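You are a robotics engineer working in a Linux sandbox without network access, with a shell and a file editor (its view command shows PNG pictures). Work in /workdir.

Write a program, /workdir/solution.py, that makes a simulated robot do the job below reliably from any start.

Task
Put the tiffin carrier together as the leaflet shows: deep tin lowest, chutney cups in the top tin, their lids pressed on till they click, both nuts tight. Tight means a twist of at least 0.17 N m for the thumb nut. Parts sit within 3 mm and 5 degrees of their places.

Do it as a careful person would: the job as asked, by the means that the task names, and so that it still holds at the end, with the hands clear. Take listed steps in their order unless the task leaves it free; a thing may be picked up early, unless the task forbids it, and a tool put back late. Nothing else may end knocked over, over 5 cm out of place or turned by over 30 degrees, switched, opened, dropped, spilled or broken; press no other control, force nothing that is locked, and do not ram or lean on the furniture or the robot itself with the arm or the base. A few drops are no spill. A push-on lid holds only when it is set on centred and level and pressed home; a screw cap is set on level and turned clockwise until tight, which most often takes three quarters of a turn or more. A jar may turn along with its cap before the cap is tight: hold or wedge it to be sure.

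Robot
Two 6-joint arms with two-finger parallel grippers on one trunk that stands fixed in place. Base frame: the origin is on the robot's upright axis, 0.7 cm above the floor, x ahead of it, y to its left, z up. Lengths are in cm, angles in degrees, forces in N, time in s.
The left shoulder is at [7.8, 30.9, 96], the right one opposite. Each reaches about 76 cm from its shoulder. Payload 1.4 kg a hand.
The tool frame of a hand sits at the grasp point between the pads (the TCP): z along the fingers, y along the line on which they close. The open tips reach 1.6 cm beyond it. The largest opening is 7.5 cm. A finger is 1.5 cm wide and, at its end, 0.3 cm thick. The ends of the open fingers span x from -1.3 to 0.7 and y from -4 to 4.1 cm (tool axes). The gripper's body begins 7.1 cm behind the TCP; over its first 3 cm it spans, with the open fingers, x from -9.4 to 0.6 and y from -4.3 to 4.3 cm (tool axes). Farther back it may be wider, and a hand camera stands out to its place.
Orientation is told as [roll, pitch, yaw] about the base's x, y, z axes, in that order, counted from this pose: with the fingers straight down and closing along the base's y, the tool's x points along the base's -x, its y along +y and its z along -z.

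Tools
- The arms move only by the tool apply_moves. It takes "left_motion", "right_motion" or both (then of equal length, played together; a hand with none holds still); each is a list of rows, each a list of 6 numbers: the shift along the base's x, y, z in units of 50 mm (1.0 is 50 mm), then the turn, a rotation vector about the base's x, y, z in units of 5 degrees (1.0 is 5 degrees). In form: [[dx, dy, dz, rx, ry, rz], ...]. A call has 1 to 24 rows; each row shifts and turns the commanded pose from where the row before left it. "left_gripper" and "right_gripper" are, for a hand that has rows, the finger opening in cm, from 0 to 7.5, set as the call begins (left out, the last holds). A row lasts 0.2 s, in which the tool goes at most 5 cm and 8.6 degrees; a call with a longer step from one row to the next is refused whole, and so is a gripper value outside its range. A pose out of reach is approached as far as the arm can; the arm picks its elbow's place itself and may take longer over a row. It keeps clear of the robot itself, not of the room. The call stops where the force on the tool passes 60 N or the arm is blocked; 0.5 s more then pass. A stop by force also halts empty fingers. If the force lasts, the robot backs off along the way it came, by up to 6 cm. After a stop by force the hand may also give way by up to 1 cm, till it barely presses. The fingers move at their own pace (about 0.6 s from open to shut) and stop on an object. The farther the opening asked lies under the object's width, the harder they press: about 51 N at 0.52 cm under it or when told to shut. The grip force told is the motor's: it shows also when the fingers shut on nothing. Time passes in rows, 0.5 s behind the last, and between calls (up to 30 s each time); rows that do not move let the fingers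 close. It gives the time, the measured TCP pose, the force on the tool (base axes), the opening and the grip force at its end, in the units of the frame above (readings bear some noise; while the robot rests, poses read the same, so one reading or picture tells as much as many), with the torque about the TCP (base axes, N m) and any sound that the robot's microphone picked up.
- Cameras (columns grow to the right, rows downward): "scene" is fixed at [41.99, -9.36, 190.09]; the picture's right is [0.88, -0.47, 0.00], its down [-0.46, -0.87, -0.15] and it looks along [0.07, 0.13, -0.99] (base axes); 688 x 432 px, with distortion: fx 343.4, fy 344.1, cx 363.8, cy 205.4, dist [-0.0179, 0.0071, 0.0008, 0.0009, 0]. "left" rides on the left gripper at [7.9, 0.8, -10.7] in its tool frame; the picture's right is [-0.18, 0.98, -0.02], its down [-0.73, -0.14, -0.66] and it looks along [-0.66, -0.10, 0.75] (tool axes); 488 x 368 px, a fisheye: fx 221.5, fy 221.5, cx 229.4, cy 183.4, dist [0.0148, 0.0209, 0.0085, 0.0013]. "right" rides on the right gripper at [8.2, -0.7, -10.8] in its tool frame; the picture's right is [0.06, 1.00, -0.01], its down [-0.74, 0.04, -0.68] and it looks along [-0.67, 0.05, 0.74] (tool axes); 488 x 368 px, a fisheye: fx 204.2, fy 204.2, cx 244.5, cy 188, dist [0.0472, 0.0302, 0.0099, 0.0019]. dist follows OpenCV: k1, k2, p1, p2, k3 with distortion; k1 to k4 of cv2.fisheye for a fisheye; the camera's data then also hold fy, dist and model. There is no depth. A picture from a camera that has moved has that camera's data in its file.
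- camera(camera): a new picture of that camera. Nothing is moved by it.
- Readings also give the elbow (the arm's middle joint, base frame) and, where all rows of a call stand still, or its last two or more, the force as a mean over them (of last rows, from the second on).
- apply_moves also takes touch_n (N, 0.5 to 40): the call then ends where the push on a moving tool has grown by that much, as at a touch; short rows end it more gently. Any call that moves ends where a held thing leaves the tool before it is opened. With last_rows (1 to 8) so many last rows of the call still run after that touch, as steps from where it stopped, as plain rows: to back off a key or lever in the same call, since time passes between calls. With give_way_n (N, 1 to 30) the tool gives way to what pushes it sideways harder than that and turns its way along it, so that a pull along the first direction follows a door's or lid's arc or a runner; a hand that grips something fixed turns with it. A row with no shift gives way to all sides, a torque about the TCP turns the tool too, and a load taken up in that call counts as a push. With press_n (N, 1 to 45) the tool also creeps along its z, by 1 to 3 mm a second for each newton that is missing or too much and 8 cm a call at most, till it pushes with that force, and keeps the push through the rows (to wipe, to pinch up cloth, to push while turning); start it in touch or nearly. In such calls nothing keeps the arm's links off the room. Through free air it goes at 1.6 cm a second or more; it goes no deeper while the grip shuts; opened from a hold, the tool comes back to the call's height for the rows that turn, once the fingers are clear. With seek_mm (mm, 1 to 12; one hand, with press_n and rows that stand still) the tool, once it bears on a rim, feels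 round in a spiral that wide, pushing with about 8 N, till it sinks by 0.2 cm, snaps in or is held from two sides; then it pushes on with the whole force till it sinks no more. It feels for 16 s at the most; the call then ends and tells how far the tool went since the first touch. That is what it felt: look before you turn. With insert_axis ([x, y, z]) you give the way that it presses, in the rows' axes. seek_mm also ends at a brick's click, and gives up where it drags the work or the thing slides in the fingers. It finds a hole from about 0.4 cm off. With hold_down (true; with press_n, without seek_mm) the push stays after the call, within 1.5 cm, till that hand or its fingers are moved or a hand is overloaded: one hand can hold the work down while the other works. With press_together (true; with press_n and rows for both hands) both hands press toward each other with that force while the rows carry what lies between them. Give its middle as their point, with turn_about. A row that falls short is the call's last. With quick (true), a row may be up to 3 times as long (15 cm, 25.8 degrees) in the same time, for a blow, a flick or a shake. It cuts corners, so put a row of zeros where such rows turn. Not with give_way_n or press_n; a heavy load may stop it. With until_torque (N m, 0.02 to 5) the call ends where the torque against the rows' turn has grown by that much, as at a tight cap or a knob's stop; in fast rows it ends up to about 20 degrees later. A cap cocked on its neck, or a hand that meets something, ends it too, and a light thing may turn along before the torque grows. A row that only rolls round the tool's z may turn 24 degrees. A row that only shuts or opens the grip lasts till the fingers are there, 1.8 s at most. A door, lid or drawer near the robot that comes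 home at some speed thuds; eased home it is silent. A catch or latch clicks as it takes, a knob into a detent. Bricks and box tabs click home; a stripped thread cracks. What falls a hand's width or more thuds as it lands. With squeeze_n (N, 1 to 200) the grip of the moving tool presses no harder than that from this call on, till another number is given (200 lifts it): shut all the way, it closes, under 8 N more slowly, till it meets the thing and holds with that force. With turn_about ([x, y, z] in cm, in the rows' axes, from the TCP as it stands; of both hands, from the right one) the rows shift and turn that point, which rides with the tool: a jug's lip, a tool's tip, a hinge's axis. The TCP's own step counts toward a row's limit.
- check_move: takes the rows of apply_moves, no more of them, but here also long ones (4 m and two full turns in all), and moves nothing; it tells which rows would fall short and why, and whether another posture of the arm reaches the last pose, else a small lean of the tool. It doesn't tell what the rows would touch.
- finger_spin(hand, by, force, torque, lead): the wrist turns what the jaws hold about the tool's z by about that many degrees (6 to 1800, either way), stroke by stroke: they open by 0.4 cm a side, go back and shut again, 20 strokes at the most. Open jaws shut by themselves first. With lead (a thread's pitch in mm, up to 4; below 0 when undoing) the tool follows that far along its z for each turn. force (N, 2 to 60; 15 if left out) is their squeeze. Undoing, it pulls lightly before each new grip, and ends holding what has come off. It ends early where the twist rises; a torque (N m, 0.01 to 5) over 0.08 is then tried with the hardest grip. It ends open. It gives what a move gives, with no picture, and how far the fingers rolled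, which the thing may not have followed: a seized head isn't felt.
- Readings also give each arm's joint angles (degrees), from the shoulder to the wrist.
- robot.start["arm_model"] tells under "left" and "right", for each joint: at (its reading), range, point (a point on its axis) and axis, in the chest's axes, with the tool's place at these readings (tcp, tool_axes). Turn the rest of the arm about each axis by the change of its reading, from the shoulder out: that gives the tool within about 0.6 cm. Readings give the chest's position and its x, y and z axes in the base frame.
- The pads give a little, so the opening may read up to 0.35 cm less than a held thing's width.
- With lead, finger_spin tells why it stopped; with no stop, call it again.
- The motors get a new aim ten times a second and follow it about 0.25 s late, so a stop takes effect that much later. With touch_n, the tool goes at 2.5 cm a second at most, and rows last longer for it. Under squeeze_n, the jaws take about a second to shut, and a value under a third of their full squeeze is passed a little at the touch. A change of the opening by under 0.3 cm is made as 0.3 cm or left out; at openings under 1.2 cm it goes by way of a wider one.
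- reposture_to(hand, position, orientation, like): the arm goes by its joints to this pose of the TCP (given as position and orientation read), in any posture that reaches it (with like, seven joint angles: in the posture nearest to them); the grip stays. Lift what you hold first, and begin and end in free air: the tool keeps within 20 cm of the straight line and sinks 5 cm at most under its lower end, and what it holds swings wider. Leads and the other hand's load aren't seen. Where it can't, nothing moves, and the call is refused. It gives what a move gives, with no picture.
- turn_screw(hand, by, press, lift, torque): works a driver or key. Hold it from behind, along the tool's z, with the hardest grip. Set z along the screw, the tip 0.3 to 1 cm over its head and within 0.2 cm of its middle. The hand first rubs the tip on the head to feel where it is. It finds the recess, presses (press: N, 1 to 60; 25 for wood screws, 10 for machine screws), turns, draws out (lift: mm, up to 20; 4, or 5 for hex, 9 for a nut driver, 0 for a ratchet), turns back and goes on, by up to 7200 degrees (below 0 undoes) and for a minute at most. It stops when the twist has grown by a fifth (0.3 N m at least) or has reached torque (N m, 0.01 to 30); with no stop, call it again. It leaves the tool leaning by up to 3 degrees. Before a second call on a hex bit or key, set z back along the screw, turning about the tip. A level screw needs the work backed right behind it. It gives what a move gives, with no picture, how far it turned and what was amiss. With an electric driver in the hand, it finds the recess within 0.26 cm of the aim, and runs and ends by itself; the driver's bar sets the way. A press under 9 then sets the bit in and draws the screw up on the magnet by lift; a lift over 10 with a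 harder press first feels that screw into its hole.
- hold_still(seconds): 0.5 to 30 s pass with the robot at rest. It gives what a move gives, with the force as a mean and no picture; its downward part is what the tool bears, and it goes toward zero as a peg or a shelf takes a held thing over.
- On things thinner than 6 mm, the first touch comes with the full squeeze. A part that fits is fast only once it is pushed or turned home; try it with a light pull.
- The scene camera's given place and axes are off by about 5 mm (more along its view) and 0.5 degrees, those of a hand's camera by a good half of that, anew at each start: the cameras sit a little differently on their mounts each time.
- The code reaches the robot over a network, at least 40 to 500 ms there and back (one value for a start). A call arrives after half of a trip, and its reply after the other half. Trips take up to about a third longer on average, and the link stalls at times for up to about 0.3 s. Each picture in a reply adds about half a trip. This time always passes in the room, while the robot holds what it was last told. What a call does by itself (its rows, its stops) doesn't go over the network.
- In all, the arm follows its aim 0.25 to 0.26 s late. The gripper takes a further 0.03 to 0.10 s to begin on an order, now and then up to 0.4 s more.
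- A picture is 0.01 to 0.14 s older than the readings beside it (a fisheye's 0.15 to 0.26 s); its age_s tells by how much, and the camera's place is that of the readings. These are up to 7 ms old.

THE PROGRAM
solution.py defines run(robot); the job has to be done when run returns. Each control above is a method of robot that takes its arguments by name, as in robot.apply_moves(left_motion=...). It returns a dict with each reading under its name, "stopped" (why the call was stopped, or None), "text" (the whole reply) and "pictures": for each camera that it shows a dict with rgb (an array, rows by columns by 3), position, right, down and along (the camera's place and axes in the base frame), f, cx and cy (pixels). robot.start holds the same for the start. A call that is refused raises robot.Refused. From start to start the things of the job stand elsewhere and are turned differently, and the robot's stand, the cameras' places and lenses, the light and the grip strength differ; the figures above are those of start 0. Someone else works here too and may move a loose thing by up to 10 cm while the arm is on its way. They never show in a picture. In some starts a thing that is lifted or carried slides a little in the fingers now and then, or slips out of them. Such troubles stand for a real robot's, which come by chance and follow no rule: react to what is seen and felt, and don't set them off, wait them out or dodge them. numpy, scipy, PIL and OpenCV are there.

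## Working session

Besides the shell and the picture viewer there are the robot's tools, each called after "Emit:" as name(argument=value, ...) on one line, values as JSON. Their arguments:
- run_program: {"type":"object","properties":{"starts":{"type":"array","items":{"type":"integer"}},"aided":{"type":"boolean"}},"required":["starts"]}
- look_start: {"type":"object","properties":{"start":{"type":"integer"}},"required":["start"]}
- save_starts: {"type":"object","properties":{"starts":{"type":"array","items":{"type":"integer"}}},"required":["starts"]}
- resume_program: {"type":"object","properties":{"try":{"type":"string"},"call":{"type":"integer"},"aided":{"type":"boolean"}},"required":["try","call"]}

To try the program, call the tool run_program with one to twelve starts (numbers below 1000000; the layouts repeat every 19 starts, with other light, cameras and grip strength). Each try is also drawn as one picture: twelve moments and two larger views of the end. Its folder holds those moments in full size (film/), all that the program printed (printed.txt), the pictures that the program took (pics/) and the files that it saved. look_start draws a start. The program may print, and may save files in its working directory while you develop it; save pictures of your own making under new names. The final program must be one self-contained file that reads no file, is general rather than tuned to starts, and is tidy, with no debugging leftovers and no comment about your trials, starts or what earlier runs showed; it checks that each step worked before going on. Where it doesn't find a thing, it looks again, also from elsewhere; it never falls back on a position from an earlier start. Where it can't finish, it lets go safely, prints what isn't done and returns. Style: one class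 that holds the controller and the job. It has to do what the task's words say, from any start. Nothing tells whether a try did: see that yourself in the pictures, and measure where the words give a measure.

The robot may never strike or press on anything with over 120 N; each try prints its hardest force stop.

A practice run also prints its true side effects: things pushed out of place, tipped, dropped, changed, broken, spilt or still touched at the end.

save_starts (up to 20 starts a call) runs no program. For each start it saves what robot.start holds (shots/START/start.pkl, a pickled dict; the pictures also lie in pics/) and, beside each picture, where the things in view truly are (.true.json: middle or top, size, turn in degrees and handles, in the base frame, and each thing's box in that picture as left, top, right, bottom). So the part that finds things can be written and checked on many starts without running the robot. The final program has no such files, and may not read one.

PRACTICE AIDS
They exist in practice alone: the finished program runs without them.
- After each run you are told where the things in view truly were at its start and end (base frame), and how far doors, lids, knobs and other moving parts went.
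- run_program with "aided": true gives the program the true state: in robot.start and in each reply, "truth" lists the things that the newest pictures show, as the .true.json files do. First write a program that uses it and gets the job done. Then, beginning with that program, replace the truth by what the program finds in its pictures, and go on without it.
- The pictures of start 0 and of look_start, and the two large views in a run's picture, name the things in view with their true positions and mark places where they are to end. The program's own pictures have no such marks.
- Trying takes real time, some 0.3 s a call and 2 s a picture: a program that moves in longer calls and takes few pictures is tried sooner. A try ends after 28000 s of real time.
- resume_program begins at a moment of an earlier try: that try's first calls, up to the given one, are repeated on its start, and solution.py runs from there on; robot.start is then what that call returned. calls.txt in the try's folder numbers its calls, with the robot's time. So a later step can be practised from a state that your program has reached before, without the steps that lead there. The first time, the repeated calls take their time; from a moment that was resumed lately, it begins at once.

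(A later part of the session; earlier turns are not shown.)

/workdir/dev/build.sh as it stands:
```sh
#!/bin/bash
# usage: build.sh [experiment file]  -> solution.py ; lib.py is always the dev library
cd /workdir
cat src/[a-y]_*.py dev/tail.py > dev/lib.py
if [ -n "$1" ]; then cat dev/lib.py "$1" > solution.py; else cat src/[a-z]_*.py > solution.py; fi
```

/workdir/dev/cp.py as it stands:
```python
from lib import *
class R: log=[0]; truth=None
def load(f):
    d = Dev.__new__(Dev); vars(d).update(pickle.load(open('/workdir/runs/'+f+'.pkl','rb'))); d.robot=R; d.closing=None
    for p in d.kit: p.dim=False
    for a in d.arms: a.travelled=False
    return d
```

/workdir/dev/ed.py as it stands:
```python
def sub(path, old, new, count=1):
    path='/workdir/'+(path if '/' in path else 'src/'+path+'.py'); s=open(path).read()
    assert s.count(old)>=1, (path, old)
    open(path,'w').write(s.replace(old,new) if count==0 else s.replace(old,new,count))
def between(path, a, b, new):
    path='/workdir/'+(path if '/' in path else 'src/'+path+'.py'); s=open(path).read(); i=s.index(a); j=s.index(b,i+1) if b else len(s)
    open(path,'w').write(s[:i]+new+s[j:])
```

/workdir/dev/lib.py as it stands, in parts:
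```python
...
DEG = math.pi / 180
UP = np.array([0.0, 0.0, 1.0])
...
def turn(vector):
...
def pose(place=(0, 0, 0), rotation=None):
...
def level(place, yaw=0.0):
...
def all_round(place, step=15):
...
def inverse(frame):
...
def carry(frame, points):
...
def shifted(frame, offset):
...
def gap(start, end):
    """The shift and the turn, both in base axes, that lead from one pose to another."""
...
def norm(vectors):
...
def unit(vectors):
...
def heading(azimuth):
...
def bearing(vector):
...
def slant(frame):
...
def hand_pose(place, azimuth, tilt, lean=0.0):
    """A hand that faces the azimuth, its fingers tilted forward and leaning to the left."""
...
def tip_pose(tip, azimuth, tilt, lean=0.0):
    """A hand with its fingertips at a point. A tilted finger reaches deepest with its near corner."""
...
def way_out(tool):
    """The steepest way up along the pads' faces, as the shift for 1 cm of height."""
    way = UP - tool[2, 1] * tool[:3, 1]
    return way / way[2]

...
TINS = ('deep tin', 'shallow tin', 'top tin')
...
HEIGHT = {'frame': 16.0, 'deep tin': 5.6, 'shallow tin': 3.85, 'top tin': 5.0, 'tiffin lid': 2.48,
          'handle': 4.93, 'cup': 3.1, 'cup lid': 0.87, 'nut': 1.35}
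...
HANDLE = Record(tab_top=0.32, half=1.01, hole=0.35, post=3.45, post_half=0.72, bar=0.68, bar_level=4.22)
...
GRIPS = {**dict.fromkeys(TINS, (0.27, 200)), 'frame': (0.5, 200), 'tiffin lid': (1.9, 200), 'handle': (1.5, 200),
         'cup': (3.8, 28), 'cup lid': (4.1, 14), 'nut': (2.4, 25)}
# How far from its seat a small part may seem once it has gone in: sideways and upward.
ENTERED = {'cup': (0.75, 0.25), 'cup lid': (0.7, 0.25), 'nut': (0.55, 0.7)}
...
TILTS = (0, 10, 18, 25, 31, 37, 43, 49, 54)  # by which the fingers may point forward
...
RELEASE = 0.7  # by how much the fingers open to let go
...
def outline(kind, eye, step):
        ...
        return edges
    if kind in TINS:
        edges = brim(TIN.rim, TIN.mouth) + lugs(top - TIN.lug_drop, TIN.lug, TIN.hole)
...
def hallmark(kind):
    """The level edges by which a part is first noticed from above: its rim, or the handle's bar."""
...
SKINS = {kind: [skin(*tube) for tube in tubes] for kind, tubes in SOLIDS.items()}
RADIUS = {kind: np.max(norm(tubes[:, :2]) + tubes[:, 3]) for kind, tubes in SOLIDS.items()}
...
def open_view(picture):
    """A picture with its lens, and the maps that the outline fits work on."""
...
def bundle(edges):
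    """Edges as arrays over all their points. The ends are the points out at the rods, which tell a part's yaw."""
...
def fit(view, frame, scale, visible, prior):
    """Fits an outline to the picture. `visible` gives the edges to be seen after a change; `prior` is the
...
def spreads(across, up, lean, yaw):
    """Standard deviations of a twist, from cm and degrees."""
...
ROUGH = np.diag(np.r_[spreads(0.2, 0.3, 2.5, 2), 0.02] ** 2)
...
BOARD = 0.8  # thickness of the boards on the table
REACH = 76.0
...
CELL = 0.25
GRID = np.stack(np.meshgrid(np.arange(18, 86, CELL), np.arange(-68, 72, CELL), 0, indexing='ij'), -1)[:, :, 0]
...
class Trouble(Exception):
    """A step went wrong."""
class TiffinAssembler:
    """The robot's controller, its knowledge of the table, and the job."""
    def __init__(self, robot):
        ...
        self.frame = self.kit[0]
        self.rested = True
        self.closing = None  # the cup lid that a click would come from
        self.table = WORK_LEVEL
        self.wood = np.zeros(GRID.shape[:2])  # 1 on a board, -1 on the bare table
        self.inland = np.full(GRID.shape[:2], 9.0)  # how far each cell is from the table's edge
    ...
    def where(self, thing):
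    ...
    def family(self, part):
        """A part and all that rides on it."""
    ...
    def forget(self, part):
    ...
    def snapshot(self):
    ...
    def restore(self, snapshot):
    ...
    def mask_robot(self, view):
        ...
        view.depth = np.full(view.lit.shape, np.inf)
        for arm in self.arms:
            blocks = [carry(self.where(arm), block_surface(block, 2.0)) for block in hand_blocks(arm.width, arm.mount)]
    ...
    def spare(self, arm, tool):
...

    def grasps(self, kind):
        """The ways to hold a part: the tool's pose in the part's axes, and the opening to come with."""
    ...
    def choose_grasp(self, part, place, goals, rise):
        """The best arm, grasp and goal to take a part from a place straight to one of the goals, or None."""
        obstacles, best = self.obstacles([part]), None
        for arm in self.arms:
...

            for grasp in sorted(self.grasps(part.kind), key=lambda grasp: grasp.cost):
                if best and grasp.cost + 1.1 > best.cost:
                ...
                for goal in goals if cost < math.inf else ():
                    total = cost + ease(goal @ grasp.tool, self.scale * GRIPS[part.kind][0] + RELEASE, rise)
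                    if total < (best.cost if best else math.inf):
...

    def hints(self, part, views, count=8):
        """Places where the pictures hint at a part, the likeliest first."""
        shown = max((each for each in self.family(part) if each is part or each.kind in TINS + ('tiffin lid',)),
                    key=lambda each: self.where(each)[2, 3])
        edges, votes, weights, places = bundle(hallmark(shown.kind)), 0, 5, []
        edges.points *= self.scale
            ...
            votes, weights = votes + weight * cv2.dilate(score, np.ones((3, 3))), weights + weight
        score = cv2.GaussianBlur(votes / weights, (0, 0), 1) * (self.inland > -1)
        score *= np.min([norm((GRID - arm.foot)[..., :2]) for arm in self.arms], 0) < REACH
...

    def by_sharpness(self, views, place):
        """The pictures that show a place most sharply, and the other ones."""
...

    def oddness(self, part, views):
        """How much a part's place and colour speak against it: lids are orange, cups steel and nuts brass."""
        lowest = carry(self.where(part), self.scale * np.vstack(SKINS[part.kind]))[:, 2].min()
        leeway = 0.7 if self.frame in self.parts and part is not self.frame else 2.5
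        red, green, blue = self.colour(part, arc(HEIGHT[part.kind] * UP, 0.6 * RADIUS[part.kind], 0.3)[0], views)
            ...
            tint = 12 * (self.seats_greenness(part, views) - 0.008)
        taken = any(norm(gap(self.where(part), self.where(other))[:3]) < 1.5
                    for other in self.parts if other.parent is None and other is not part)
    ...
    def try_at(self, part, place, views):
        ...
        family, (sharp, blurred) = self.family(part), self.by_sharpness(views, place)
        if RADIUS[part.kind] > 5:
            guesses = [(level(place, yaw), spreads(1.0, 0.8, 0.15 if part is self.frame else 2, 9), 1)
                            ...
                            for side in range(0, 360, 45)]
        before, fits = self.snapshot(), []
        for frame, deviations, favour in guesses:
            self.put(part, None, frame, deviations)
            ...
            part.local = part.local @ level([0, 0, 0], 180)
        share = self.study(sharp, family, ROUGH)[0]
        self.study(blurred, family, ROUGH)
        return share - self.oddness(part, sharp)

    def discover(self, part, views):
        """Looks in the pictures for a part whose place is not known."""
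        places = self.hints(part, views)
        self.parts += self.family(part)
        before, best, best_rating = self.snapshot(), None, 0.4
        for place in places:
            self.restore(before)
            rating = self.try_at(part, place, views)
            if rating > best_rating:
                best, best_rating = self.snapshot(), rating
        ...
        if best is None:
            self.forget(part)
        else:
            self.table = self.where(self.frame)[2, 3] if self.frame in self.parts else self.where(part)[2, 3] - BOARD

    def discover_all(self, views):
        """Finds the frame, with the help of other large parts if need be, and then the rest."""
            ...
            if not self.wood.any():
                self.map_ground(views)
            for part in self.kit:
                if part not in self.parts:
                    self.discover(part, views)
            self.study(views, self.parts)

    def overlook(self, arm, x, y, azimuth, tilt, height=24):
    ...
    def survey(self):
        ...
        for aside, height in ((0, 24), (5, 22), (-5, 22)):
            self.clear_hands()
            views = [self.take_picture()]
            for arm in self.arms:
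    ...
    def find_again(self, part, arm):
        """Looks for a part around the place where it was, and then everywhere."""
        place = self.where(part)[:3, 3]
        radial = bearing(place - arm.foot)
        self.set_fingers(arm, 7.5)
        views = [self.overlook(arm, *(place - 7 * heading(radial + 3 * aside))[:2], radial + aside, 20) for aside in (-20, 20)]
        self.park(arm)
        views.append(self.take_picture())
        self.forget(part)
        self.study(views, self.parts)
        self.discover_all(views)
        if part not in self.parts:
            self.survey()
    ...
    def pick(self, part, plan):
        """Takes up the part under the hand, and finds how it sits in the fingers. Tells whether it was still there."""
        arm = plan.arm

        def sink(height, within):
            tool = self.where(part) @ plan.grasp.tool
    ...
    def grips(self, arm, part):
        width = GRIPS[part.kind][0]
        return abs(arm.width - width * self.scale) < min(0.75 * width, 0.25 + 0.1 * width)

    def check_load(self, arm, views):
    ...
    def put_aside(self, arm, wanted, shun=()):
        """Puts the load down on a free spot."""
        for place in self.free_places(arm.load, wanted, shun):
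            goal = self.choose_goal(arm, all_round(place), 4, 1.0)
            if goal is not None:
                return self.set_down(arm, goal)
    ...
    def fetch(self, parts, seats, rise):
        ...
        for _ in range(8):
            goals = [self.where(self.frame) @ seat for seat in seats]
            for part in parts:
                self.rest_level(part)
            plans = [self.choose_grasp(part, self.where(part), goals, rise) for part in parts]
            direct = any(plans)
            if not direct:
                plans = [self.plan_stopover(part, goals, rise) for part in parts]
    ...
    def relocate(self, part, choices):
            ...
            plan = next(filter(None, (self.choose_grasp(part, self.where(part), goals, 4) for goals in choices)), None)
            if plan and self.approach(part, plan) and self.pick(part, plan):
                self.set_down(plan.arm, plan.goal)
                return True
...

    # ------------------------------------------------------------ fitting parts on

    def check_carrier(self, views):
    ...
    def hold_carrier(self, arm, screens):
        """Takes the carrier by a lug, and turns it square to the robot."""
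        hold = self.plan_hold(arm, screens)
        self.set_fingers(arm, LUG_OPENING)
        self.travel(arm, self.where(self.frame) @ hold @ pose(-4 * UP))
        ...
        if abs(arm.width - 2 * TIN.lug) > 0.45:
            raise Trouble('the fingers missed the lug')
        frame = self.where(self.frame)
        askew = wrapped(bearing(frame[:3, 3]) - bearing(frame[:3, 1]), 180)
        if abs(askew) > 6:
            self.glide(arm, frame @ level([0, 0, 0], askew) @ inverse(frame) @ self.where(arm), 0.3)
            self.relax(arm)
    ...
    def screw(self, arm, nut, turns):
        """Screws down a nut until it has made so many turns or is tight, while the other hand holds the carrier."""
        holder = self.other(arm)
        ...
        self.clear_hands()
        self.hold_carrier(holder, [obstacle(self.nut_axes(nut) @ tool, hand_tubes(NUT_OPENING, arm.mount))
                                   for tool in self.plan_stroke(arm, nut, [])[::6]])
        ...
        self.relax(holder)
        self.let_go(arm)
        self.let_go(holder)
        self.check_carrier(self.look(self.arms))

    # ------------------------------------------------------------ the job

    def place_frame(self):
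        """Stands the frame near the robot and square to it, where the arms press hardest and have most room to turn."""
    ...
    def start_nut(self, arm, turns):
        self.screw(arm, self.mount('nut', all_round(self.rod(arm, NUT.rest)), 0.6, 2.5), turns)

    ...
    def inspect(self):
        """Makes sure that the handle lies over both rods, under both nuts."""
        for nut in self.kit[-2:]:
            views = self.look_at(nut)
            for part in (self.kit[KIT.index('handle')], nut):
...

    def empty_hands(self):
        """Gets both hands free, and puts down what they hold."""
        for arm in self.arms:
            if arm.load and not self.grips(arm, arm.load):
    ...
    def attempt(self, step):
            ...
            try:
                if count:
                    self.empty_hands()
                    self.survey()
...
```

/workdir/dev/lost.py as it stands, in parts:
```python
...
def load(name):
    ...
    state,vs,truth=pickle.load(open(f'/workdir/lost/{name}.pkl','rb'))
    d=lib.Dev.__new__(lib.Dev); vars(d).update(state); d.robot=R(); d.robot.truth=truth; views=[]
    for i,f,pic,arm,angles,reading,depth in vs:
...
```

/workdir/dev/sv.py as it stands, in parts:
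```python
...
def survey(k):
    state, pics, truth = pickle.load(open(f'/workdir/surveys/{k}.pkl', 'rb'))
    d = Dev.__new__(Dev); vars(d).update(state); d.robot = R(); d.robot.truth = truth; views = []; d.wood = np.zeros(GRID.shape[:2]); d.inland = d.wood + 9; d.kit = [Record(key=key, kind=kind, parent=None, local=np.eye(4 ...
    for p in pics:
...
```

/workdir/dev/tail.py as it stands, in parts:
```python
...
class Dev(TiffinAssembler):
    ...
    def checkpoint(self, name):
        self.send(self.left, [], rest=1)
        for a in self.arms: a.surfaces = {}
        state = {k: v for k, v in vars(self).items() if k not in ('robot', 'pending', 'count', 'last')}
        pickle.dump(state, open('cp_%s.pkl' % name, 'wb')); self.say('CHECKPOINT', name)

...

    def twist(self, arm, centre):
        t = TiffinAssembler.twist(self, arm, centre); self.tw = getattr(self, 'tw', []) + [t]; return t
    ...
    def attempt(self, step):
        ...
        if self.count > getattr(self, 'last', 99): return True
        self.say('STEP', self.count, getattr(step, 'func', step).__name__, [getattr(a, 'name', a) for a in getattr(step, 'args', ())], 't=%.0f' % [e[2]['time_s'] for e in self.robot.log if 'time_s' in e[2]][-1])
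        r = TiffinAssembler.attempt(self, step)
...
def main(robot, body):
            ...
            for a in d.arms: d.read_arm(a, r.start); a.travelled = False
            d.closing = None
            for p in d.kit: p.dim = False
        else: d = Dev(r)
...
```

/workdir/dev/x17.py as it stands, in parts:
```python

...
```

```bash
cd /workdir/dev; cat > t80.py <<'EOF'
import pickle,sys,re,glob,numpy as np
for f in sorted(glob.glob('/workdir/runs/%s*/out.txt'%sys.argv[1])):
    T=open(f).read(); cp={int(b):int(a) for a,b in re.findall(r'\[(\d+)\] CHECKPOINT (\w+)',T)}
    if 15 not in cp: continue
    L=pickle.load(open(f.replace('out.txt','log.pkl'),'rb')); o=[]
    fr={i:t for i,e in enumerate(L) if e[0]=='camera' for t in e[2].get('truth') or [] if 'frame' in t['name']}
    for s in (14,15,16,17):
        if s not in cp: continue
        a=max(i for i in fr if i<cp[s]); shut=min([i for i,e in enumerate(L) if i>cp[s] and 0 in (e[1].get('left_gripper'),e[1].get('right_gripper'))]+[len(L)]); b=max(i for i in fr if i<shut)
        nuts=sorted({(t['centre'][1],t['centre'][2]) for i in (a-1,a) for t in L[i][2].get('truth') or [] if 'nut' in t['name']},reverse=True); h=[t['tilt'] for i in (a-1,a) for t in L[i][2].get('truth') or [] if 'handle' in t['name']]
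        o.append('S%d %s %+d dz %.1f t%s'%(s,np.subtract(fr[b]['centre'],fr[a]['centre'])[:2].round(1),fr[b]['yaw']-fr[a]['yaw'],nuts[0][1]-nuts[-1][1],h[:1]))
    print(f.split('/')[-2],*o[1:],sep=' | ')
EOF
python t80.py 03
```

```text
030_start57 | S15 [0. 0.] +0 dz 0.3 t[1] | S16 [0. 0.] +0 dz 0.2 t[1] | S17 [0. 0.] +0 dz 0.2 t[1]
030_start63 | S15 [0. 0.] +0 dz 0.3 t[1] | S16 [0. 0.] +0 dz 0.1 t[0]
030_start65 | S15 [0. 0.] +0 dz 0.3 t[1] | S17 [0. 0.] +0 dz 0.3 t[1]
030_start67 | S15 [0. 0.] +0 dz 0.1 t[0] | S17 [0. 0.] +0 dz 0.1 t[0]
030_start68 | S15 [0. 0.] +0 dz 0.2 t[1] | S16 [0. 0.] +0 dz 0.2 t[1] | S17 [0. 0.] +0 dz 0.2 t[1]
030_start70 | S15 [0. 0.] +0 dz 0.2 t[1] | S16 [0. 0.] +0 dz 0.0 t[0]
030_start75 | S15 [0. 0.] +0 dz 0.6 t[1] | S16 [0. 0.] +0 dz 0.4 t[0] | S17 [0. 0.] +0 dz 0.4 t[0]
031_start70 | S15 [0. 0.] +0 dz 0.2 t[1] | S16 [0. 0.] +0 dz 0.0 t[0] | S17 [0. 0.] +0 dz 0.0 t[0]
032_start77 | S15 [0. 0.] +0 dz 0.2 t[1] | S16 [0. 0.] +0 dz 0.2 t[1] | S17 [0. 0.] +0 dz 0.2 t[1]
032_start78 | S15 [0. 0.] +0 dz 0.2 t[1] | S16 [0. 0.] +0 dz 0.1 t[0] | S17 [0. 0.] +0 dz 0.1 t[0]
032_start79 | S15 [0. 0.] +0 dz 0.2 t[1] | S16 [0. 0.] +0 dz 0.2 t[1] | S17 [0. 0.] +0 dz 0.2 t[1]
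032_start80 | S15 [0. 0.] +0 dz 0.1 t[1] | S16 [0. 0.] +0 dz 0.1 t[1] | S17 [0. 0.] +0 dz 0.1 t[1]
032_start83 | S15 [0. 0.] +0 dz 0.3 t[1] | S16 [0. 0.] +0 dz 0.1 t[0] | S17 [0. 0.] +0 dz 0.1 t[0]
032_start88 | S15 [-0.6  6.2] -1 dz 0.3 t[1] | S16 [0. 0.] +0 dz 0.1 t[1] | S17 [0. 0.] +0 dz 0.1 t[1]
032_start90 | S15 [0. 0.] +0 dz 0.3 t[1] | S16 [0. 0.] +0 dz 0.0 t[0] | S17 [0. 0.] +0 dz 0.0 t[0]
033_start100 | S15 [0. 0.] +0 dz 0.3 t[1] | S16 [0. 0.] +0 dz 0.1 t[0] | S17 [0. 0.] +0 dz 0.1 t[0]
033_start103 | S15 [-0.1  1.8] +0 dz 0.3 t[1] | S16 [0. 0.] +0 dz 0.0 t[0] | S17 [0. 0.] +0 dz 0.0 t[0]
033_start104
033_start105 | S15 [0. 0.] +0 dz 0.1 t[1] | S16 [0. 0.] +0 dz 0.1 t[0] | S17 [0. 0.] +0 dz 0.1 t[0]
033_start108 | S15 [0. 0.] +0 dz 0.6 t[94] | S16 [0. 0.] +0 dz 0.3 t[94] | S17 [0. 0.] +0 dz 0.3 t[94]
033_start110 | S15 [0. 0.] +0 dz 0.2 t[1] | S16 [0. 0.] +0 dz 0.1 t[0] | S17 [0. 0.] +0 dz 0.1 t[0]
033_start111 | S15 [0. 0.] +0 dz 0.3 t[1] | S16 [0. 0.] +0 dz 0.1 t[0] | S17 [0. 0.] +0 dz 0.1 t[0]
033_start112 | S15 [0. 0.] +0 dz 0.0 t[0] | S16 [0. 0.] +0 dz -0.1 t[0] | S17 [0. 0.] +0 dz -0.1 t[0]
033_start95 | S15 [1.5 4.5] +3 dz 0.3 t[1] | S16 [0. 0.] +0 dz 0.2 t[1] | S17 [0. 0.] +0 dz 0.2 t[1]
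```

```bash
cd /workdir/dev; for r in ../runs/033_*; do echo $r $(tail -1 $r/out.txt); done; python t73.py | cut -c1-170; cat ../src/i_press.py
```

```text
../runs/033_start100 [2064] real 6696 s, cpu 144 s
../runs/033_start101 [1281] real 2292 s, cpu 175 s
../runs/033_start103 [2474] real 7555 s, cpu 176 s
../runs/033_start104 [1959] real 5290 s, cpu 2423 s
../runs/033_start105 [2206] real 5581 s, cpu 138 s
../runs/033_start106 [1055] real 1285 s, cpu 144 s
../runs/033_start108 [3025] real 7111 s, cpu 257 s
../runs/033_start110 [2068] real 5335 s, cpu 152 s
../runs/033_start111 [2221] real 6488 s, cpu 151 s
../runs/033_start112 [3191] real 7481 s, cpu 264 s
../runs/033_start95 [2316] real 7300 s, cpu 639 s
028_start7 2269 S13 thumb nut dt 4 from [ 51. -18.  87.] at [ 50. -19.  87.] rows 2 2 -> ([61.0, -7.4, 90.4], 0) 
028_start7 2412 S14 thumb nut dt 21 from [ 50. -18.  86.] at [ 48. -36.  93.] rows 13 24 -> ([45.0, -44.7, 75.3], 0) 
029_start42 226 S3 deep tiffin tin dt 17 from [48. 39. 80.] at [38. -3. 97.] rows 7 7 -> ([43.0, -4.5, 88.0], 0) END ok
029_start47 1948 S11 cup lid dt 7 from [ 60. -42.  75.] at [ 60. -32.  95.] rows 11 21 -> ([61.2, -37.0, 74.3], 17) END ok
030_start57 412 S5 top tiffin tin dt 6 from [67.  9. 79.] at [66. 10. 89.] rows 4 17 -> ([68.6, 13.7, 76.7], 0) END ok
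030_start57 1231 S14 thumb nut dt 2 from [ 54. -44.  76.] at [ 54. -44.  78.] rows 6 8 -> ([53.8, -43.6, 74.0], 0) END ok
032_start77 885 S9 cup lid dt 8 from [ 37. -41.  75.] at [ 46. -18.  95.] rows 16 20 -> ([45.8, -22.9, 74.9], 0) END ok
032_start78 2028 S15 thumb nut dt 394 from [44.  3. 82.] at [44.  3. 82.] rows 1 0 -> ([43.0, 1.0, 90.5], 0) END ok
032_start78 2217 S16 thumb nut dt 6 from [43.  2. 90.] at [43.  3. 90.] rows 2 3 -> ([43.9, 0.7, 90.5], 0) END ok
032_start81 124 S2 cup lid dt 12 from [ 52. -12.  87.] at [ 44. -11.  89.] rows 1 1 -> ([46.0, -19.3, 74.3], 0) 
033_start104 1217 S14 thumb nut dt 5 from [ 58. -16.  76.] at [ 57. -16.  89.] rows 4 18 -> ([56.8, -17.6, 74.7], 0) 
033_start106 274 S3 deep tiffin tin dt 5 from [55. 27. 79.] at [54. 27. 96.] rows 5 21 -> ([55.8, 27.9, 77.6], 6) 
033_start106 855 S9 cup lid dt 9 from [ 44. -40.  75.] at [46. -4. 92.] rows 23 23 -> ([46.2, -5.5, 86.1], 90) 
033_start108 417 S5 top tiffin tin dt 5 from [59. 14. 79.] at [58. 15. 91.] rows 4 18 -> ([61.5, 17.0, 76.6], 0) 
033_start108 1210 S13 tiffin handle dt 6 from [ 57. -26.  78.] at [ 52. -24.  96.] rows 7 18 -> ([48.8, -25.1, 75.0], 94) 

    # ------------------------------------------------------------ pressing the cups' lids on

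    def plan_press(self, lid):
        """The arm, and its tool's pose on the lid, that press hardest for a given lead of the command."""
        top, obstacles = carry(self.where(lid), self.scale * HEIGHT[lid.kind] * UP), self.obstacles([lid])
        best = Record(cost=math.inf)
        for arm, aside, tilt in itertools.product(self.arms, range(-45, 46, 15), range(0, 55, 3)):
            tool = hand_pose(top, bearing(top - arm.foot) + aside, tilt)
            tool = tool @ pose([-min(FINGER_BACK, 0.1 + tilt / 15), 0, -FINGERTIP[2]])
            cost = 0.3 * self.ease(arm, tool, 0, obstacles, 1)
            if cost < best.cost:
                cost += strain(lead(arm, joint_angles(arm, tool)[0], -30 * UP, top)) * 8
                if cost < best.cost:
                    best = Record(cost=cost, arm=arm, tool=shifted(tool, -self.where(lid)[:3, 3]))
        if best.cost == math.inf:
            raise Trouble('no hand reaches a cup lid to press it')
        return best.arm, best.tool

    def press(self, lid):
        """Presses a lid with shut fingertips, ever harder, until it clicks or the arm can do no more."""
        arm, offset = self.plan_press(lid)

        def above(height):
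            return shifted(offset, self.where(lid)[:3, 3] + height * UP)

        self.park(self.other(arm))
        self.set_fingers(arm, 0, squeeze_n=200)
        hover = self.within_reach(arm, above(3), 4)
        self.travel(arm, hover)
        self.closing, arm.way_back = lid, (hover - above(-1))[:3, 3]
        self.check_carrier(self.look([arm]))
        self.lower(arm, above(0.2), 0.25, [FINGERTIP], 0.15)
        base, angles, aims = arm.reading, arm.angles, []
        try:
            for force in np.arange(2.5, 53, 2.5):
                aim = advanced(base, lead(arm, angles, -force * UP, carry(base, FINGERTIP)))
                slid = norm((carry(arm.reading, FINGERTIP) - carry(base, FINGERTIP))[:2])
                if lid.fast or strain(gap(arm.reading, aim)) > 1.1 or slid > 1.5:
                    break
                aims.append(aim)
                self.send(arm, [aim], 1.0)
            self.send(arm, aims[::-1] + [base], 2.5)
        except Trouble:  # the jolt of a stiff lid going home stops the arm
            self.relax(arm)
        self.draw_back(arm)
        self.loosen(lid, spreads(0.05, 0.15, 1, 0))
```

```bash
cd /workdir/dev; cat > e.py <<'EOF'
from ed import *
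# ---- hand-over of the hold
sub('j_screw', '''        """Takes the carrier by a lug, and turns it square to the robot."""
        hold = self.plan_hold(arm, screens)
''', '''        """Takes the carrier by a lug, and turns it square to the robot. If the other hand holds it, that one lets
        go only now: with one nut tight and the other loose, the carrier may creep over the table."""
        other, hold = self.other(arm), self.plan_hold(arm, screens)
        if other.way_back is None:
            self.clear_hands()
        self.park(arm)
''')
sub('j_screw', '''            raise Trouble('the fingers missed the lug')
''', '''            raise Trouble('the fingers missed the lug')
        if other.way_back is not None:
            self.let_go(other)
            self.park(other)
''')
sub('j_screw', '''        """Screws down a nut until it has made so many turns or is tight, while the other hand holds the carrier."""''',
 '''        """Screws down a nut until it has made so many turns or is tight. The other hand takes and keeps hold of the carrier."""''')
sub('j_screw', '''        self.clear_hands()
        self.hold_carrier(holder''', '''        self.hold_carrier(holder''')
sub('j_screw', '''        self.let_go(arm)
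        self.let_go(holder)
''', '''        self.let_go(arm)
''')
sub('k_job', '''        self.screw(arm, self.mount('nut',''', '''        self.free_hands()
        self.screw(arm, self.mount('nut',''')
sub('k_job', '''        for nut in self.kit[-2:]:
''', '''        self.free_hands()
        for nut in self.kit[-2:]:
''')
sub('k_job', '''    def empty_hands(self):
        """Gets both hands free, and puts down what they hold."""
''', '''    def free_hands(self):
        """Lets go of all that the hands hold on to but do not carry."""
''')
sub('k_job', '''                self.let_go(arm)
        for arm in self.arms:
''', '''                self.let_go(arm)

    def empty_hands(self):
        """Gets both hands free, and puts down what they carry."""
        self.free_hands()
        for arm in self.arms:
''')
# ---- grasp diversity
sub('k_job', '''            try:
                if count:''', '''            self.setbacks = count
            try:
                if count:''')
sub('d_estimate', '''        self.rested = True
''', '''        self.rested = True
        self.setbacks = 0  # in the present step
        self.backdrop = None  # the scene camera's view of the table without the parts
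''')
# ---- grasps of toppled parts
sub('a_math', '''    """The steepest way up along the pads' faces, as the shift for 1 cm of height."""
    way = UP - tool[2, 1] * tool[:3, 1]
''', '''    """The way up along the pads' faces, as the shift for 1 cm of height. Fingers that tilt back leave lengthwise."""
    way = UP - tool[2, 1] * tool[:3, 1] - max(0.0, tool[2, 0]) * tool[:3, 0]
''')
sub('b_shapes', '''# How far from its seat a small part''', '''# Parts that can be stood up when they lie on their side: how wide they are where they are held for that,
# how high their axis then lies, and at what lean they may be let go.
FALLEN = {'handle': Record(width=0.3, height=0.9, lean=10), 'cup': Record(width=3.8, height=1.9, lean=22),
          'nut': Record(width=2.4, height=1.2, lean=15)}
TOPPLED = 65  # the lean from which on a part counts as lying on its side
# How far from its seat a small part''')
between('f_grasp', '    def grasps(self, kind):', '        if kind in TINS:', '''    def grasps(self, kind, place):
        """The ways to hold a part at a place: the tool's pose in the part's axes, and the opening to come with."""
        scale, top = self.scale, self.scale * HEIGHT[kind]

        def grasp(tip, azimuth, tilt, opening, lean=0.0, axes=np.eye(4), width=GRIPS[kind][0]):
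            return Record(tool=axes @ tip_pose(tip, azimuth, tilt, lean), opening=opening, width=scale * width,
                          cost=(tilt / 40) ** 2 + (lean / 30) ** 2)

        if kind in FALLEN and slant(place) > TOPPLED:
            # The fingers close along the line that it has to be turned about. The handle is taken by a post, clear of its bar.
            tips = [((x, 0, 2.0 - side * (0.5 - tilt / 58) if x else 0.55 * HEIGHT[kind]), side, tilt) for side in (1, -1)
                    for x in ((HANDLE.post, -HANDLE.post) if kind == 'handle' else (0,)) for tilt in TILTS]
            fallen = FALLEN[kind]
            return [grasp(carry(place, scale * np.array(tip)) - 0.5 * fallen.height * UP, bearing(side * place[:3, 2]), tilt,
                          fallen.width + 2, 0, inverse(place), fallen.width) for tip, side, tilt in tips]
''')
between('f_grasp', '        obstacles, best = self.obstacles([part]), None', '        for arm in self.arms:', '''        obstacles, grasps, best = self.obstacles([part]), self.grasps(part.kind, place), None
        for grasp in grasps:  # after each setback, another way to close the fingers is preferred
            grasp.cost += 0.7 * self.setbacks * (heading(67 * self.setbacks) @ (place @ grasp.tool)[:3, 1]) ** 2
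''')
sub('f_grasp', 'sorted(self.grasps(part.kind), key', 'sorted(grasps, key')
sub('f_grasp', 'self.scale * GRIPS[part.kind][0] + RELEASE', 'grasp.width + RELEASE')
sub('h_handle', '''        arm = plan.arm

        def sink''', '''        arm, part.width = plan.arm, plan.grasp.width

        def sink''')
sub('h_handle', '''        width = GRIPS[part.kind][0]
        return abs(arm.width - width * self.scale) < min(0.75 * width, 0.25 + 0.1 * width)
''', '''        return abs(arm.width - part.width) < min(0.75 * part.width, 0.25 + 0.1 * part.width)
''')
between('h_handle', '''        """Puts the load down on a free spot."""''', '''            if goal is not None:''', '''        """Puts the load down on a free spot: upright if that can be done, else as it sits in the fingers."""
        anyhow = pose(1.5 * UP, (hand_pose(UP, 0, 20) @ arm.load.local)[:3, :3])
        for rest, place in itertools.product((np.eye(4), anyhow), self.free_places(arm.load, wanted, shun)):
            goal = self.choose_goal(arm, [each @ rest for each in all_round(place)], 4, 1.0)
''')
sub('h_handle', '''            goals = [self.where(self.frame) @ seat for seat in seats]
            for part in parts:
                self.rest_level(part)
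''', '''            for part in parts:
                self.stand_up(part)
                self.rest_level(part)
            goals = [self.where(self.frame) @ seat for seat in seats]
''')
sub('h_handle', '''            if plan and self.approach(part, plan) and self.pick(part, plan):
''', '''            if plan is None:
                break
            if self.approach(part, plan) and self.pick(part, plan):
''')
sub('h_handle', '''    # ------------------------------------------------------------ fitting parts on
''', '''    def stand_up(self, part):
        """Stands a part up if it lies on its side. It is let go still leaning a little, and drops onto its base.
        Where no hand can turn it that far, it is first laid down another way round."""
        for _ in range(4):
            lying, fallen = self.where(part), FALLEN.get(part.kind)
            if slant(lying) < TOPPLED or not fallen:
                return
            leaning = pose(rotation=turn(fallen.lean * DEG * unit(np.cross(lying[2, :3], UP))))
            places = self.free_places(part, [min((arm.foot for arm in self.arms), key=lambda foot: norm(foot - lying[:3, 3]))])[:12]
            choices = [[goal @ leaning for goal in all_round(place)] for place in places]
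            if not self.relocate(part, choices):
                stops = [stop @ pose(fallen.height * UP, lying[:3, :3]) for place in places[:3] for stop in all_round(place, 30)]
                self.relocate(part, [[stop for stop in stops if self.choose_grasp(part, stop, sum(choices[:3], []), 4)]])
        raise Trouble(f'the {part.kind} cannot be stood up')

    # ------------------------------------------------------------ fitting parts on
''')
# ---- search for lost parts
between('g_survey', '''    def hints(self, part, views, count=8):''', '''        shown = max(''', '''    def peaks(self, score, part, count):
        """The places for a part, on the table and within reach, that score highest."""
        reached = np.min([norm((GRID - arm.foot)[..., :2]) for arm in self.arms], 0) < REACH
        score, places = score * reached * (self.inland > -1), []
        for _ in range(count):
            place = GRID[np.unravel_index(score.argmax(), score.shape)]
            places.append(place + (self.table + BOARD / 2) * UP)
            score[norm(GRID - place) < 2 + RADIUS[part.kind] / 2] = 0
        return places

    def changes(self, part, view):
        """Places where the scene camera shows something of a part's size that was not there at first."""
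        if self.backdrop is None:
            return []
        self.mask_parts(view)
        (now, weight), (first, _) = (self.lay_flat(each, self.table + 2 * BOARD) for each in (view, self.backdrop))
        change = (now - first) * (weight > 0)[..., None]
        change = np.clip(norm(change - cv2.blur(change, (41, 41))) - 20, 0, 30) * (weight > 0)
        return self.peaks(cv2.GaussianBlur(change, (0, 0), 0.5 * RADIUS[part.kind] / CELL), part, 3)

    def hints(self, part, views):
        """Places where the pictures hint at a part that stands upright, the likeliest first."""
''')
sub('g_survey', 'edges, votes, weights, places = bundle(hallmark(shown.kind)), 0, 5, []', 'edges, votes, weights = bundle(hallmark(shown.kind)), 0, 5')
between('g_survey', '''        score = cv2.GaussianBlur(votes / weights''', '''    def by_sharpness''', '''        return self.peaks(cv2.GaussianBlur(votes / weights, (0, 0), 1), part, 8)

''')
sub('g_survey', '''    def oddness(self, part, views):
''', '''    def oddness(self, part, views, fallen):
''')
sub('g_survey', '''        lowest = carry(self.where(part), self.scale * np.vstack(SKINS[part.kind]))[:, 2].min()
''', '''        place = self.where(part)
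        lowest = carry(place, self.scale * np.vstack(SKINS[part.kind]))[:, 2].min()
''')
between('g_survey', '''        taken = any(''', '''        if RADIUS[part.kind] > 5:''', '''        middle, room = carry(place, [self.scale * HEIGHT[part.kind] / 2 * UP]), min(1.2, 0.4 * HEIGHT[part.kind])
        taken = self.clearance(middle, self.obstacles(self.family(part))) < room or any(
            norm(gap(place, self.where(other))[:3]) < 1.5 for other in self.parts if other.parent is None and other is not part)
        afloat = abs(lowest - self.table - BOARD / 2) - leeway
        poised = min(slant(place) - 53, abs(slant(place) - 90) - 12 if fallen else 180)
        return taken + 2 * max(0, -tint) + 0.4 * max(0, afloat) + 0.02 * max(0, poised)

    def try_at(self, part, place, views, fallen):
        """Fits a part at a place, however it is turned or leans there, and rates the fit. One that has fallen may lie on its side."""
        family, (sharp, blurred) = self.family(part), self.by_sharpness(views, place)
''')
sub('g_survey', '''        before, fits = self.snapshot(), []
''', '''        if fallen and part.kind in FALLEN:
            lying = pose(FALLEN[part.kind].height * UP, turn([90 * DEG, 0, 0])) @ pose(-HEIGHT[part.kind] / 2 * UP)
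            guesses += [(each @ lying, spreads(0.6, 0.6, 8, 3), 0.9) for each in all_round(place, 20)]
        before, fits = self.snapshot(), []
''')
sub('g_survey', 'self.oddness(part, sharp)', 'self.oddness(part, sharp, fallen)')
sub('g_survey', '''        places = self.hints(part, views)
''', '''        places = [(place, True) for place in self.changes(part, views[0])] + [(place, False) for place in self.hints(part, views)]
''')
sub('g_survey', '''        """Looks in the pictures for a part whose place is not known."""''', '''        """Looks in the pictures, of which the first is the scene camera's, for a part whose place is not known."""''')
sub('g_survey', '''        for place in places:
            self.restore(before)
            rating = self.try_at(part, place, views)
''', '''        for place, fallen in places:
            self.restore(before)
            rating = self.try_at(part, place, views, fallen)
''')
sub('g_survey', '''                self.map_ground(views)
                return
''', '''                self.map_ground(views)
                if self.backdrop is None:
                    self.backdrop = view = views[0]
                    view.smooth[~view.bare] = cv2.inpaint(view.rgb, (~view.bare).astype(np.uint8), 3, cv2.INPAINT_TELEA)[~view.bare]
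                return
''')
sub('g_survey', '''        views.append(self.take_picture())
        self.forget(part)
        self.study(views, self.parts)
        self.discover_all(views)
''', '''        self.forget(part)
        for view in views:
            self.tie_in(view, self.parts)
        self.discover_all([self.take_picture()] + views)
''')
sub('dev/tail.py', "            d.closing = None\n", "            d.closing = None; d.setbacks = 0; d.backdrop = getattr(d, 'backdrop', None)\n")
sub('dev/cp.py', "d.closing=None", "d.closing=None; d.setbacks=0; d.backdrop=getattr(d,'backdrop',None)")
sub('dev/sv.py', "d.frame = d.kit[0]", "d.frame = d.kit[0]; d.backdrop = None")
sub('dev/lost.py', "d.robot=R();", "d.robot=R(); d.setbacks=0; d.backdrop=getattr(d,'backdrop',None);")
EOF
python e.py; bash build.sh dev/x17.py; cat > t78.py <<'EOF'
from lost import *
from lib import *
import cp
for name in sys.argv[1:]:
    d,views=load(name); views.sort(key=lambda v:v.arm is not None); run=name.rsplit('_',1)[0]
    if d.backdrop is None:
        e=cp.load(run+'/cp_01'); r=Replay(run,0,999); i=min(r.pics); v=open_view({**r.all[i][2]['pictures']['scene'],'rgb':cv2.imread(r.pics[i])[...,::-1].copy()}); v.arm=None; e.mask_robot(v); e.mask_parts(v)
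        v.smooth[~v.bare]=cv2.inpaint(v.rgb,(~v.bare).astype(np.uint8),3,cv2.INPAINT_TELEA)[~v.bare]; d.backdrop=v
    for part in [p for p in d.kit if p not in d.parts and p.parent is None]:
        print(name,part.kind,{(tuple(t['centre']),t['yaw'],t['tilt']) for t in d.robot.truth if KIND.get(t['name'])==part.kind and t['centre'][2]<80})
        def rated(part,place,*a):
            r=Dev.try_at(d,part,place,*a); T=d.where(part); print('  ',a[-1],place[:2],'%.2f'%r,d.shares[-2:],carry(T,HEIGHT[part.kind]/2*UP),'slant %.0f az %.0f'%(slant(T),bearing(T[:3,2]))); return r
        d.try_at=rated; d.discover(part,views)
EOF
export OMP_NUM_THREADS=1; time python t78.py 033_start101_1144 033_start108_1249 033_start108_1250
```

```text
033_start101_1144 cup {((49.6, 26.7, 75.4), 37.0, 0)}
   True [37. 53.] 0.42 ['0.47/38', '0.33/33'] [35.95 52.57 74.76] slant 104 az -179
   True [36.5 50. ] 0.39 ['0.39/50', '0.35/36'] [37.75 50.21 75.3 ] slant 92 az -5
   True [50. 27.] 0.55 ['0.55/150', '0.60/49'] [49.49 26.96 75.08] slant 2 az -110
   False [49.5 27. ] 0.55 ['0.55/154', '0.60/49'] [49.45 26.97 75.12] slant 2 az -103
   False [ 36.5 -52.5] 0.19 ['0.19/51', '0.00/0'] [ 36.5  -52.5   74.97] slant 0 az 0
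   False [41.   -4.75] -0.71 ['0.36/213', '0.38/109'] [41.48 -8.16 76.03] slant 18 az -115
   False [ 36.75 -13.5 ] 0.13 ['0.13/190', '0.14/47'] [ 36.75 -13.5   74.97] slant 0 az 0
   False [ 36.75 -18.  ] 0.14 ['0.14/192', '0.13/47'] [ 36.75 -18.    74.97] slant 0 az 0
   False [ 61.5 -15.5] -0.45 ['0.55/62', '0.35/85'] [ 63.46 -15.82  76.11] slant 44 az -11
   False [ 41.  -20.5] 0.06 ['0.25/175', '0.22/43'] [ 41.72 -22.09  74.54] slant 35 az -89
   False [ 63.25 -21.25] 0.21 ['0.25/84', '0.14/152'] [ 63.15 -20.74  75.08] slant 16 az 129
[0]   discover cup [49.51 27.01 73.53]
033_start108_1249 handle {((48.8, -25.1, 75.0), 75.0, 94)}
   True [51.  38.5] 0.28 ['0.30/303', '0.20/404'] [49.94 40.44 73.89] slant 97 az -100
   True [ 48.5  -24.25] 0.66 ['0.66/335', '0.56/301'] [ 49.01 -25.35  74.62] slant 95 az 165
[0]   discover handle [ 51.37 -26.    74.85]
033_start108_1250 handle {((48.8, -25.1, 75.0), 75.0, 94)}
   True [51.  38.5] 0.20 ['0.20/115', '0.00/0'] [50.27 38.8  74.59] slant 86 az -23
   True [ 48.5 -24. ] 0.69 ['0.69/176', '0.00/0'] [ 48.94 -25.46  74.38] slant 96 az 164
[0]   discover handle [ 51.3  -26.12  74.64]
real	0m18.793s
user	0m18.275s
sys	0m0.277s
```

```bash
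cd /workdir/dev; df -h /workdir | tail -1; cat > e.py <<'EOF'
from ed import *
between('g_survey','''        change = (now - first) * (weight > 0)[..., None]''','''        return self.peaks(cv2.GaussianBlur(change''','''        around = cv2.medianBlur(now.astype(np.uint8), 41)
        change = np.clip(np.minimum(norm(now - first), norm(now - around)) - 20, 0, 30) * (weight > 0)
''')
sub('g_survey','''        share = self.study(sharp, family, ROUGH)[0]
        self.study(blurred, family, ROUGH)
        return share - self.oddness(part, sharp, fallen)
''','''        share, weight = self.study(sharp, family, ROUGH)
        self.study(blurred, family, ROUGH)
        return share - fallen * max(0.0, 15 / (weight + 40) - 0.08) - self.oddness(part, sharp, fallen)
''')
sub('dev/tail.py','''        for a in self.arms: a.surfaces = {}
        state =''','''        for a in self.arms: a.surfaces = {}
        if self.backdrop: self.backdrop.slopes = None
        state =''')
sub('dev/tail.py','''    def twist(self, arm, centre):''','''    def try_at(self, part, place, views, fallen):
        r = TiffinAssembler.try_at(self, part, place, views, fallen); T = self.where(part)
        if self.backdrop and r > .25: self.say('    try', fallen, place[:2], '%.2f' % r, self.shares[-2:], 'slant %.0f az %.0f' % (slant(T), bearing(T[:3, 2])))
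        return r

    def twist(self, arm, centre):''')
EOF
python e.py; cat > x18.py <<'EOF'


def topple(d, part, azimuth, place):
    d.rest_level(part)
    arm = d.right; a = bearing(place - arm.foot) + azimuth
    old = d.grasps
    d.grasps = lambda kind, p: [g for g in old(kind, p) if abs(g.tool[2, 1]) < .1 and (kind == 'handle' or 180 - slant(g.tool) > 40)]
    arms = d.arms
    for _ in range(4):
        d.arms = [arm]; plan = d.choose_grasp(part, d.where(part), all_round(place), 4); d.arms = arms
        if plan is None or d.approach(part, plan) and d.pick(part, plan): break
    del d.grasps
    if not arm.load: return d.say('NOT TAKEN', part.kind)
    R = hand_pose([0, 0, 0], a, 15, 58 * np.sign(azimuth + .1)) if part.kind == 'handle' else hand_pose([0, 0, 0], a, -27)
    pts = carry(R, d.body(arm)); tool = shifted(R, place - carry(R @ part.local, 1.5 * UP) * [1, 1, 0] + (1.2 - pts[:, 2].min()) * UP)
    d.say('spare', d.spare(arm, tool)); d.travel(arm, d.within_reach(arm, tool)); d.set_fingers(arm, 7.5); d.send(arm, [], rest=4)
    d.forget(part); arm.load = None; arm.way_back = -6 * tool[:3, 2]; d.draw_back(arm)


def body(d):
    d.attempt(d.survey); rng = np.random.default_rng(int(d.left.reading[0, 3] * 100))
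    for kind in ('handle', 'cup', 'nut'):
        part = min(d.find(kind), key=lambda p: abs(norm((d.where(p)[:3, 3] - d.right.foot)[:2]) - 42))
        place = d.free_places(part, [d.right.foot + [40 if kind == 'handle' else 25, 5, 0]])[0]
        az = rng.uniform(-80, 80); d.say('TOPPLE', kind, place, az)
        try: topple(d, part, az, place)
        except Exception as t: d.say('topple failed', repr(t)); d.empty_hands()
        d.attempt(d.survey); d.report([part])
        d.attempt(partial(d.stand_up, part)); d.clear_hands(); d.take_picture(); d.say('RESULT'); d.report([part])


def run(robot): main(robot, body)
EOF
sed -i "s/\[getattr(a, 'name', a) for a in/[getattr(a, 'name', getattr(a, 'kind', a)) for a in/" tail.py
bash build.sh dev/x18.py; cp lib.py libs/lib034.py; export OMP_NUM_THREADS=1; python t78.py 033_start101_1144 033_start108_1249 | grep -v "False\|try"; cat > t81.py <<'EOF'
from lost import *
from lib import *
exec(open('t78.py').read().replace('sys.argv[1:]',"['033_start108_1249']").replace('print(','(lambda *a:0)('))
Dev.say=lambda *a:None
T0=d.where(part); mid=carry(T0,2.4*UP)
for where in (mid,[40,-20,mid[2]],[58,-25,mid[2]]):
  for yaw in range(0,360,60):
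    part.local=level(where,yaw)@pose(-mid)@T0; log=[]
    def relocate(part,choices):
        plan=next(filter(None,(d.choose_grasp(part,d.where(part),g,4) for g in choices)),None)
        if plan:
            a,b=d.where(part)@plan.grasp.tool,plan.goal@plan.grasp.tool; log.append('%s %d>%d %s'%(plan.arm.name[0],-np.arcsin(a[2,0])/DEG,-np.arcsin(b[2,0])/DEG,plan.goal[:2,3].round())); part.local=plan.goal
        return bool(plan)
    d.relocate=relocate; t=time.time(); az=bearing(part.local[:3,2])
    try: d.stand_up(part)
    except Trouble as e: log.append('FAIL')
    print(np.round(where[:2]),'%.0f'%az,log,'%.0fs'%(time.time()-t))
EOF
timeout 500 python t81.py
```

```text
/dev/vda        252G   12G   70G  15% /
033_start101_1144 cup {((49.6, 26.7, 75.4), 37.0, 0)}
   True [36.75 50.  ] 0.35 ['0.48/45', '0.29/32'] [35.92 50.   74.87] slant 104 az -179
   True [37. 47.] 0.30 ['0.47/40', '0.29/30'] [35.95 47.11 74.82] slant 105 az -178
   True [49.75 27.5 ] 0.56 ['0.56/151', '0.60/49'] [49.47 27.   75.12] slant 3 az -108
[0]   discover cup [49.49 27.07 73.58]
033_start108_1249 handle {((48.8, -25.1, 75.0), 75.0, 94)}
   True [41.   25.75] 0.42 ['0.53/448', '0.34/119'] [40.93 27.   74.47] slant 76 az -12
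   True [43.  34.5] 0.49 ['0.59/360', '0.43/267'] [42.48 34.44 74.97] slant 73 az -12
   True [ 48.25 -25.5 ] 0.58 ['0.58/351', '0.53/276'] [ 49.06 -25.36  74.67] slant 101 az 166
[0]   discover handle [ 51.4  -25.96  75.14]
[0]     try True [41.   25.75] 0.42 ['0.53/448', '0.34/119'] slant 76 az -12
[0]     try True [43.  34.5] 0.49 ['0.59/360', '0.43/267'] slant 73 az -12
[0]     try True [ 48.25 -25.5 ] 0.58 ['0.58/351', '0.53/276'] slant 101 az 166
[0]     try False [ 21.5 -53. ] 0.34 ['0.34/105', '0.00/0'] slant 3 az 16
[0]   discover handle [ 51.4  -25.96  75.14]
[ 49. -25.] 166 ['r 48>-41 [ 36. -38.]'] 0s
[ 49. -25.] -134 ['r 48>-41 [ 36. -38.]'] 0s
[ 49. -25.] -74 ['r 42>-47 [ 36. -38.]'] 0s
[ 49. -25.] -14 ['r 0>0 [ 36. -38.]', 'r 9>-80 [ 36. -38.]'] 11s
[ 49. -25.] 46 ['r 0>0 [ 36. -38.]', 'r 9>-80 [ 36. -38.]'] 11s
[ 49. -25.] 106 ['r 48>-41 [ 36. -38.]'] 0s
[ 40 -20] 166 ['r 48>-41 [ 36. -38.]'] 0s
[ 40 -20] -134 ['r 48>-41 [ 36. -38.]'] 0s
[ 40 -20] -74 ['r 48>-41 [ 36. -38.]'] 0s
[ 40 -20] -14 ['r 0>0 [ 36. -38.]', 'r 9>-80 [ 36. -38.]'] 12s
[ 40 -20] 46 ['r 0>0 [ 36. -38.]', 'r 9>-80 [ 36. -38.]'] 11s
[ 40 -20] 106 ['r 36>-53 [ 36. -38.]'] 0s
[ 58 -25] 166 ['r 48>-41 [ 36. -38.]'] 0s
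[ 58 -25] -134 ['r 48>-41 [ 36. -38.]'] 0s
[ 58 -25] -74 ['r 24>-65 [ 36. -38.]'] 0s
[ 58 -25] -14 ['r 17>17 [ 36. -38.]', 'r 9>-80 [ 36. -38.]'] 11s
[ 58 -25] 46 ['r 9>9 [ 36. -38.]', 'r 9>-80 [ 36. -38.]'] 11s
[ 58 -25] 106 ['r 48>-41 [ 36. -38.]'] 0s
```

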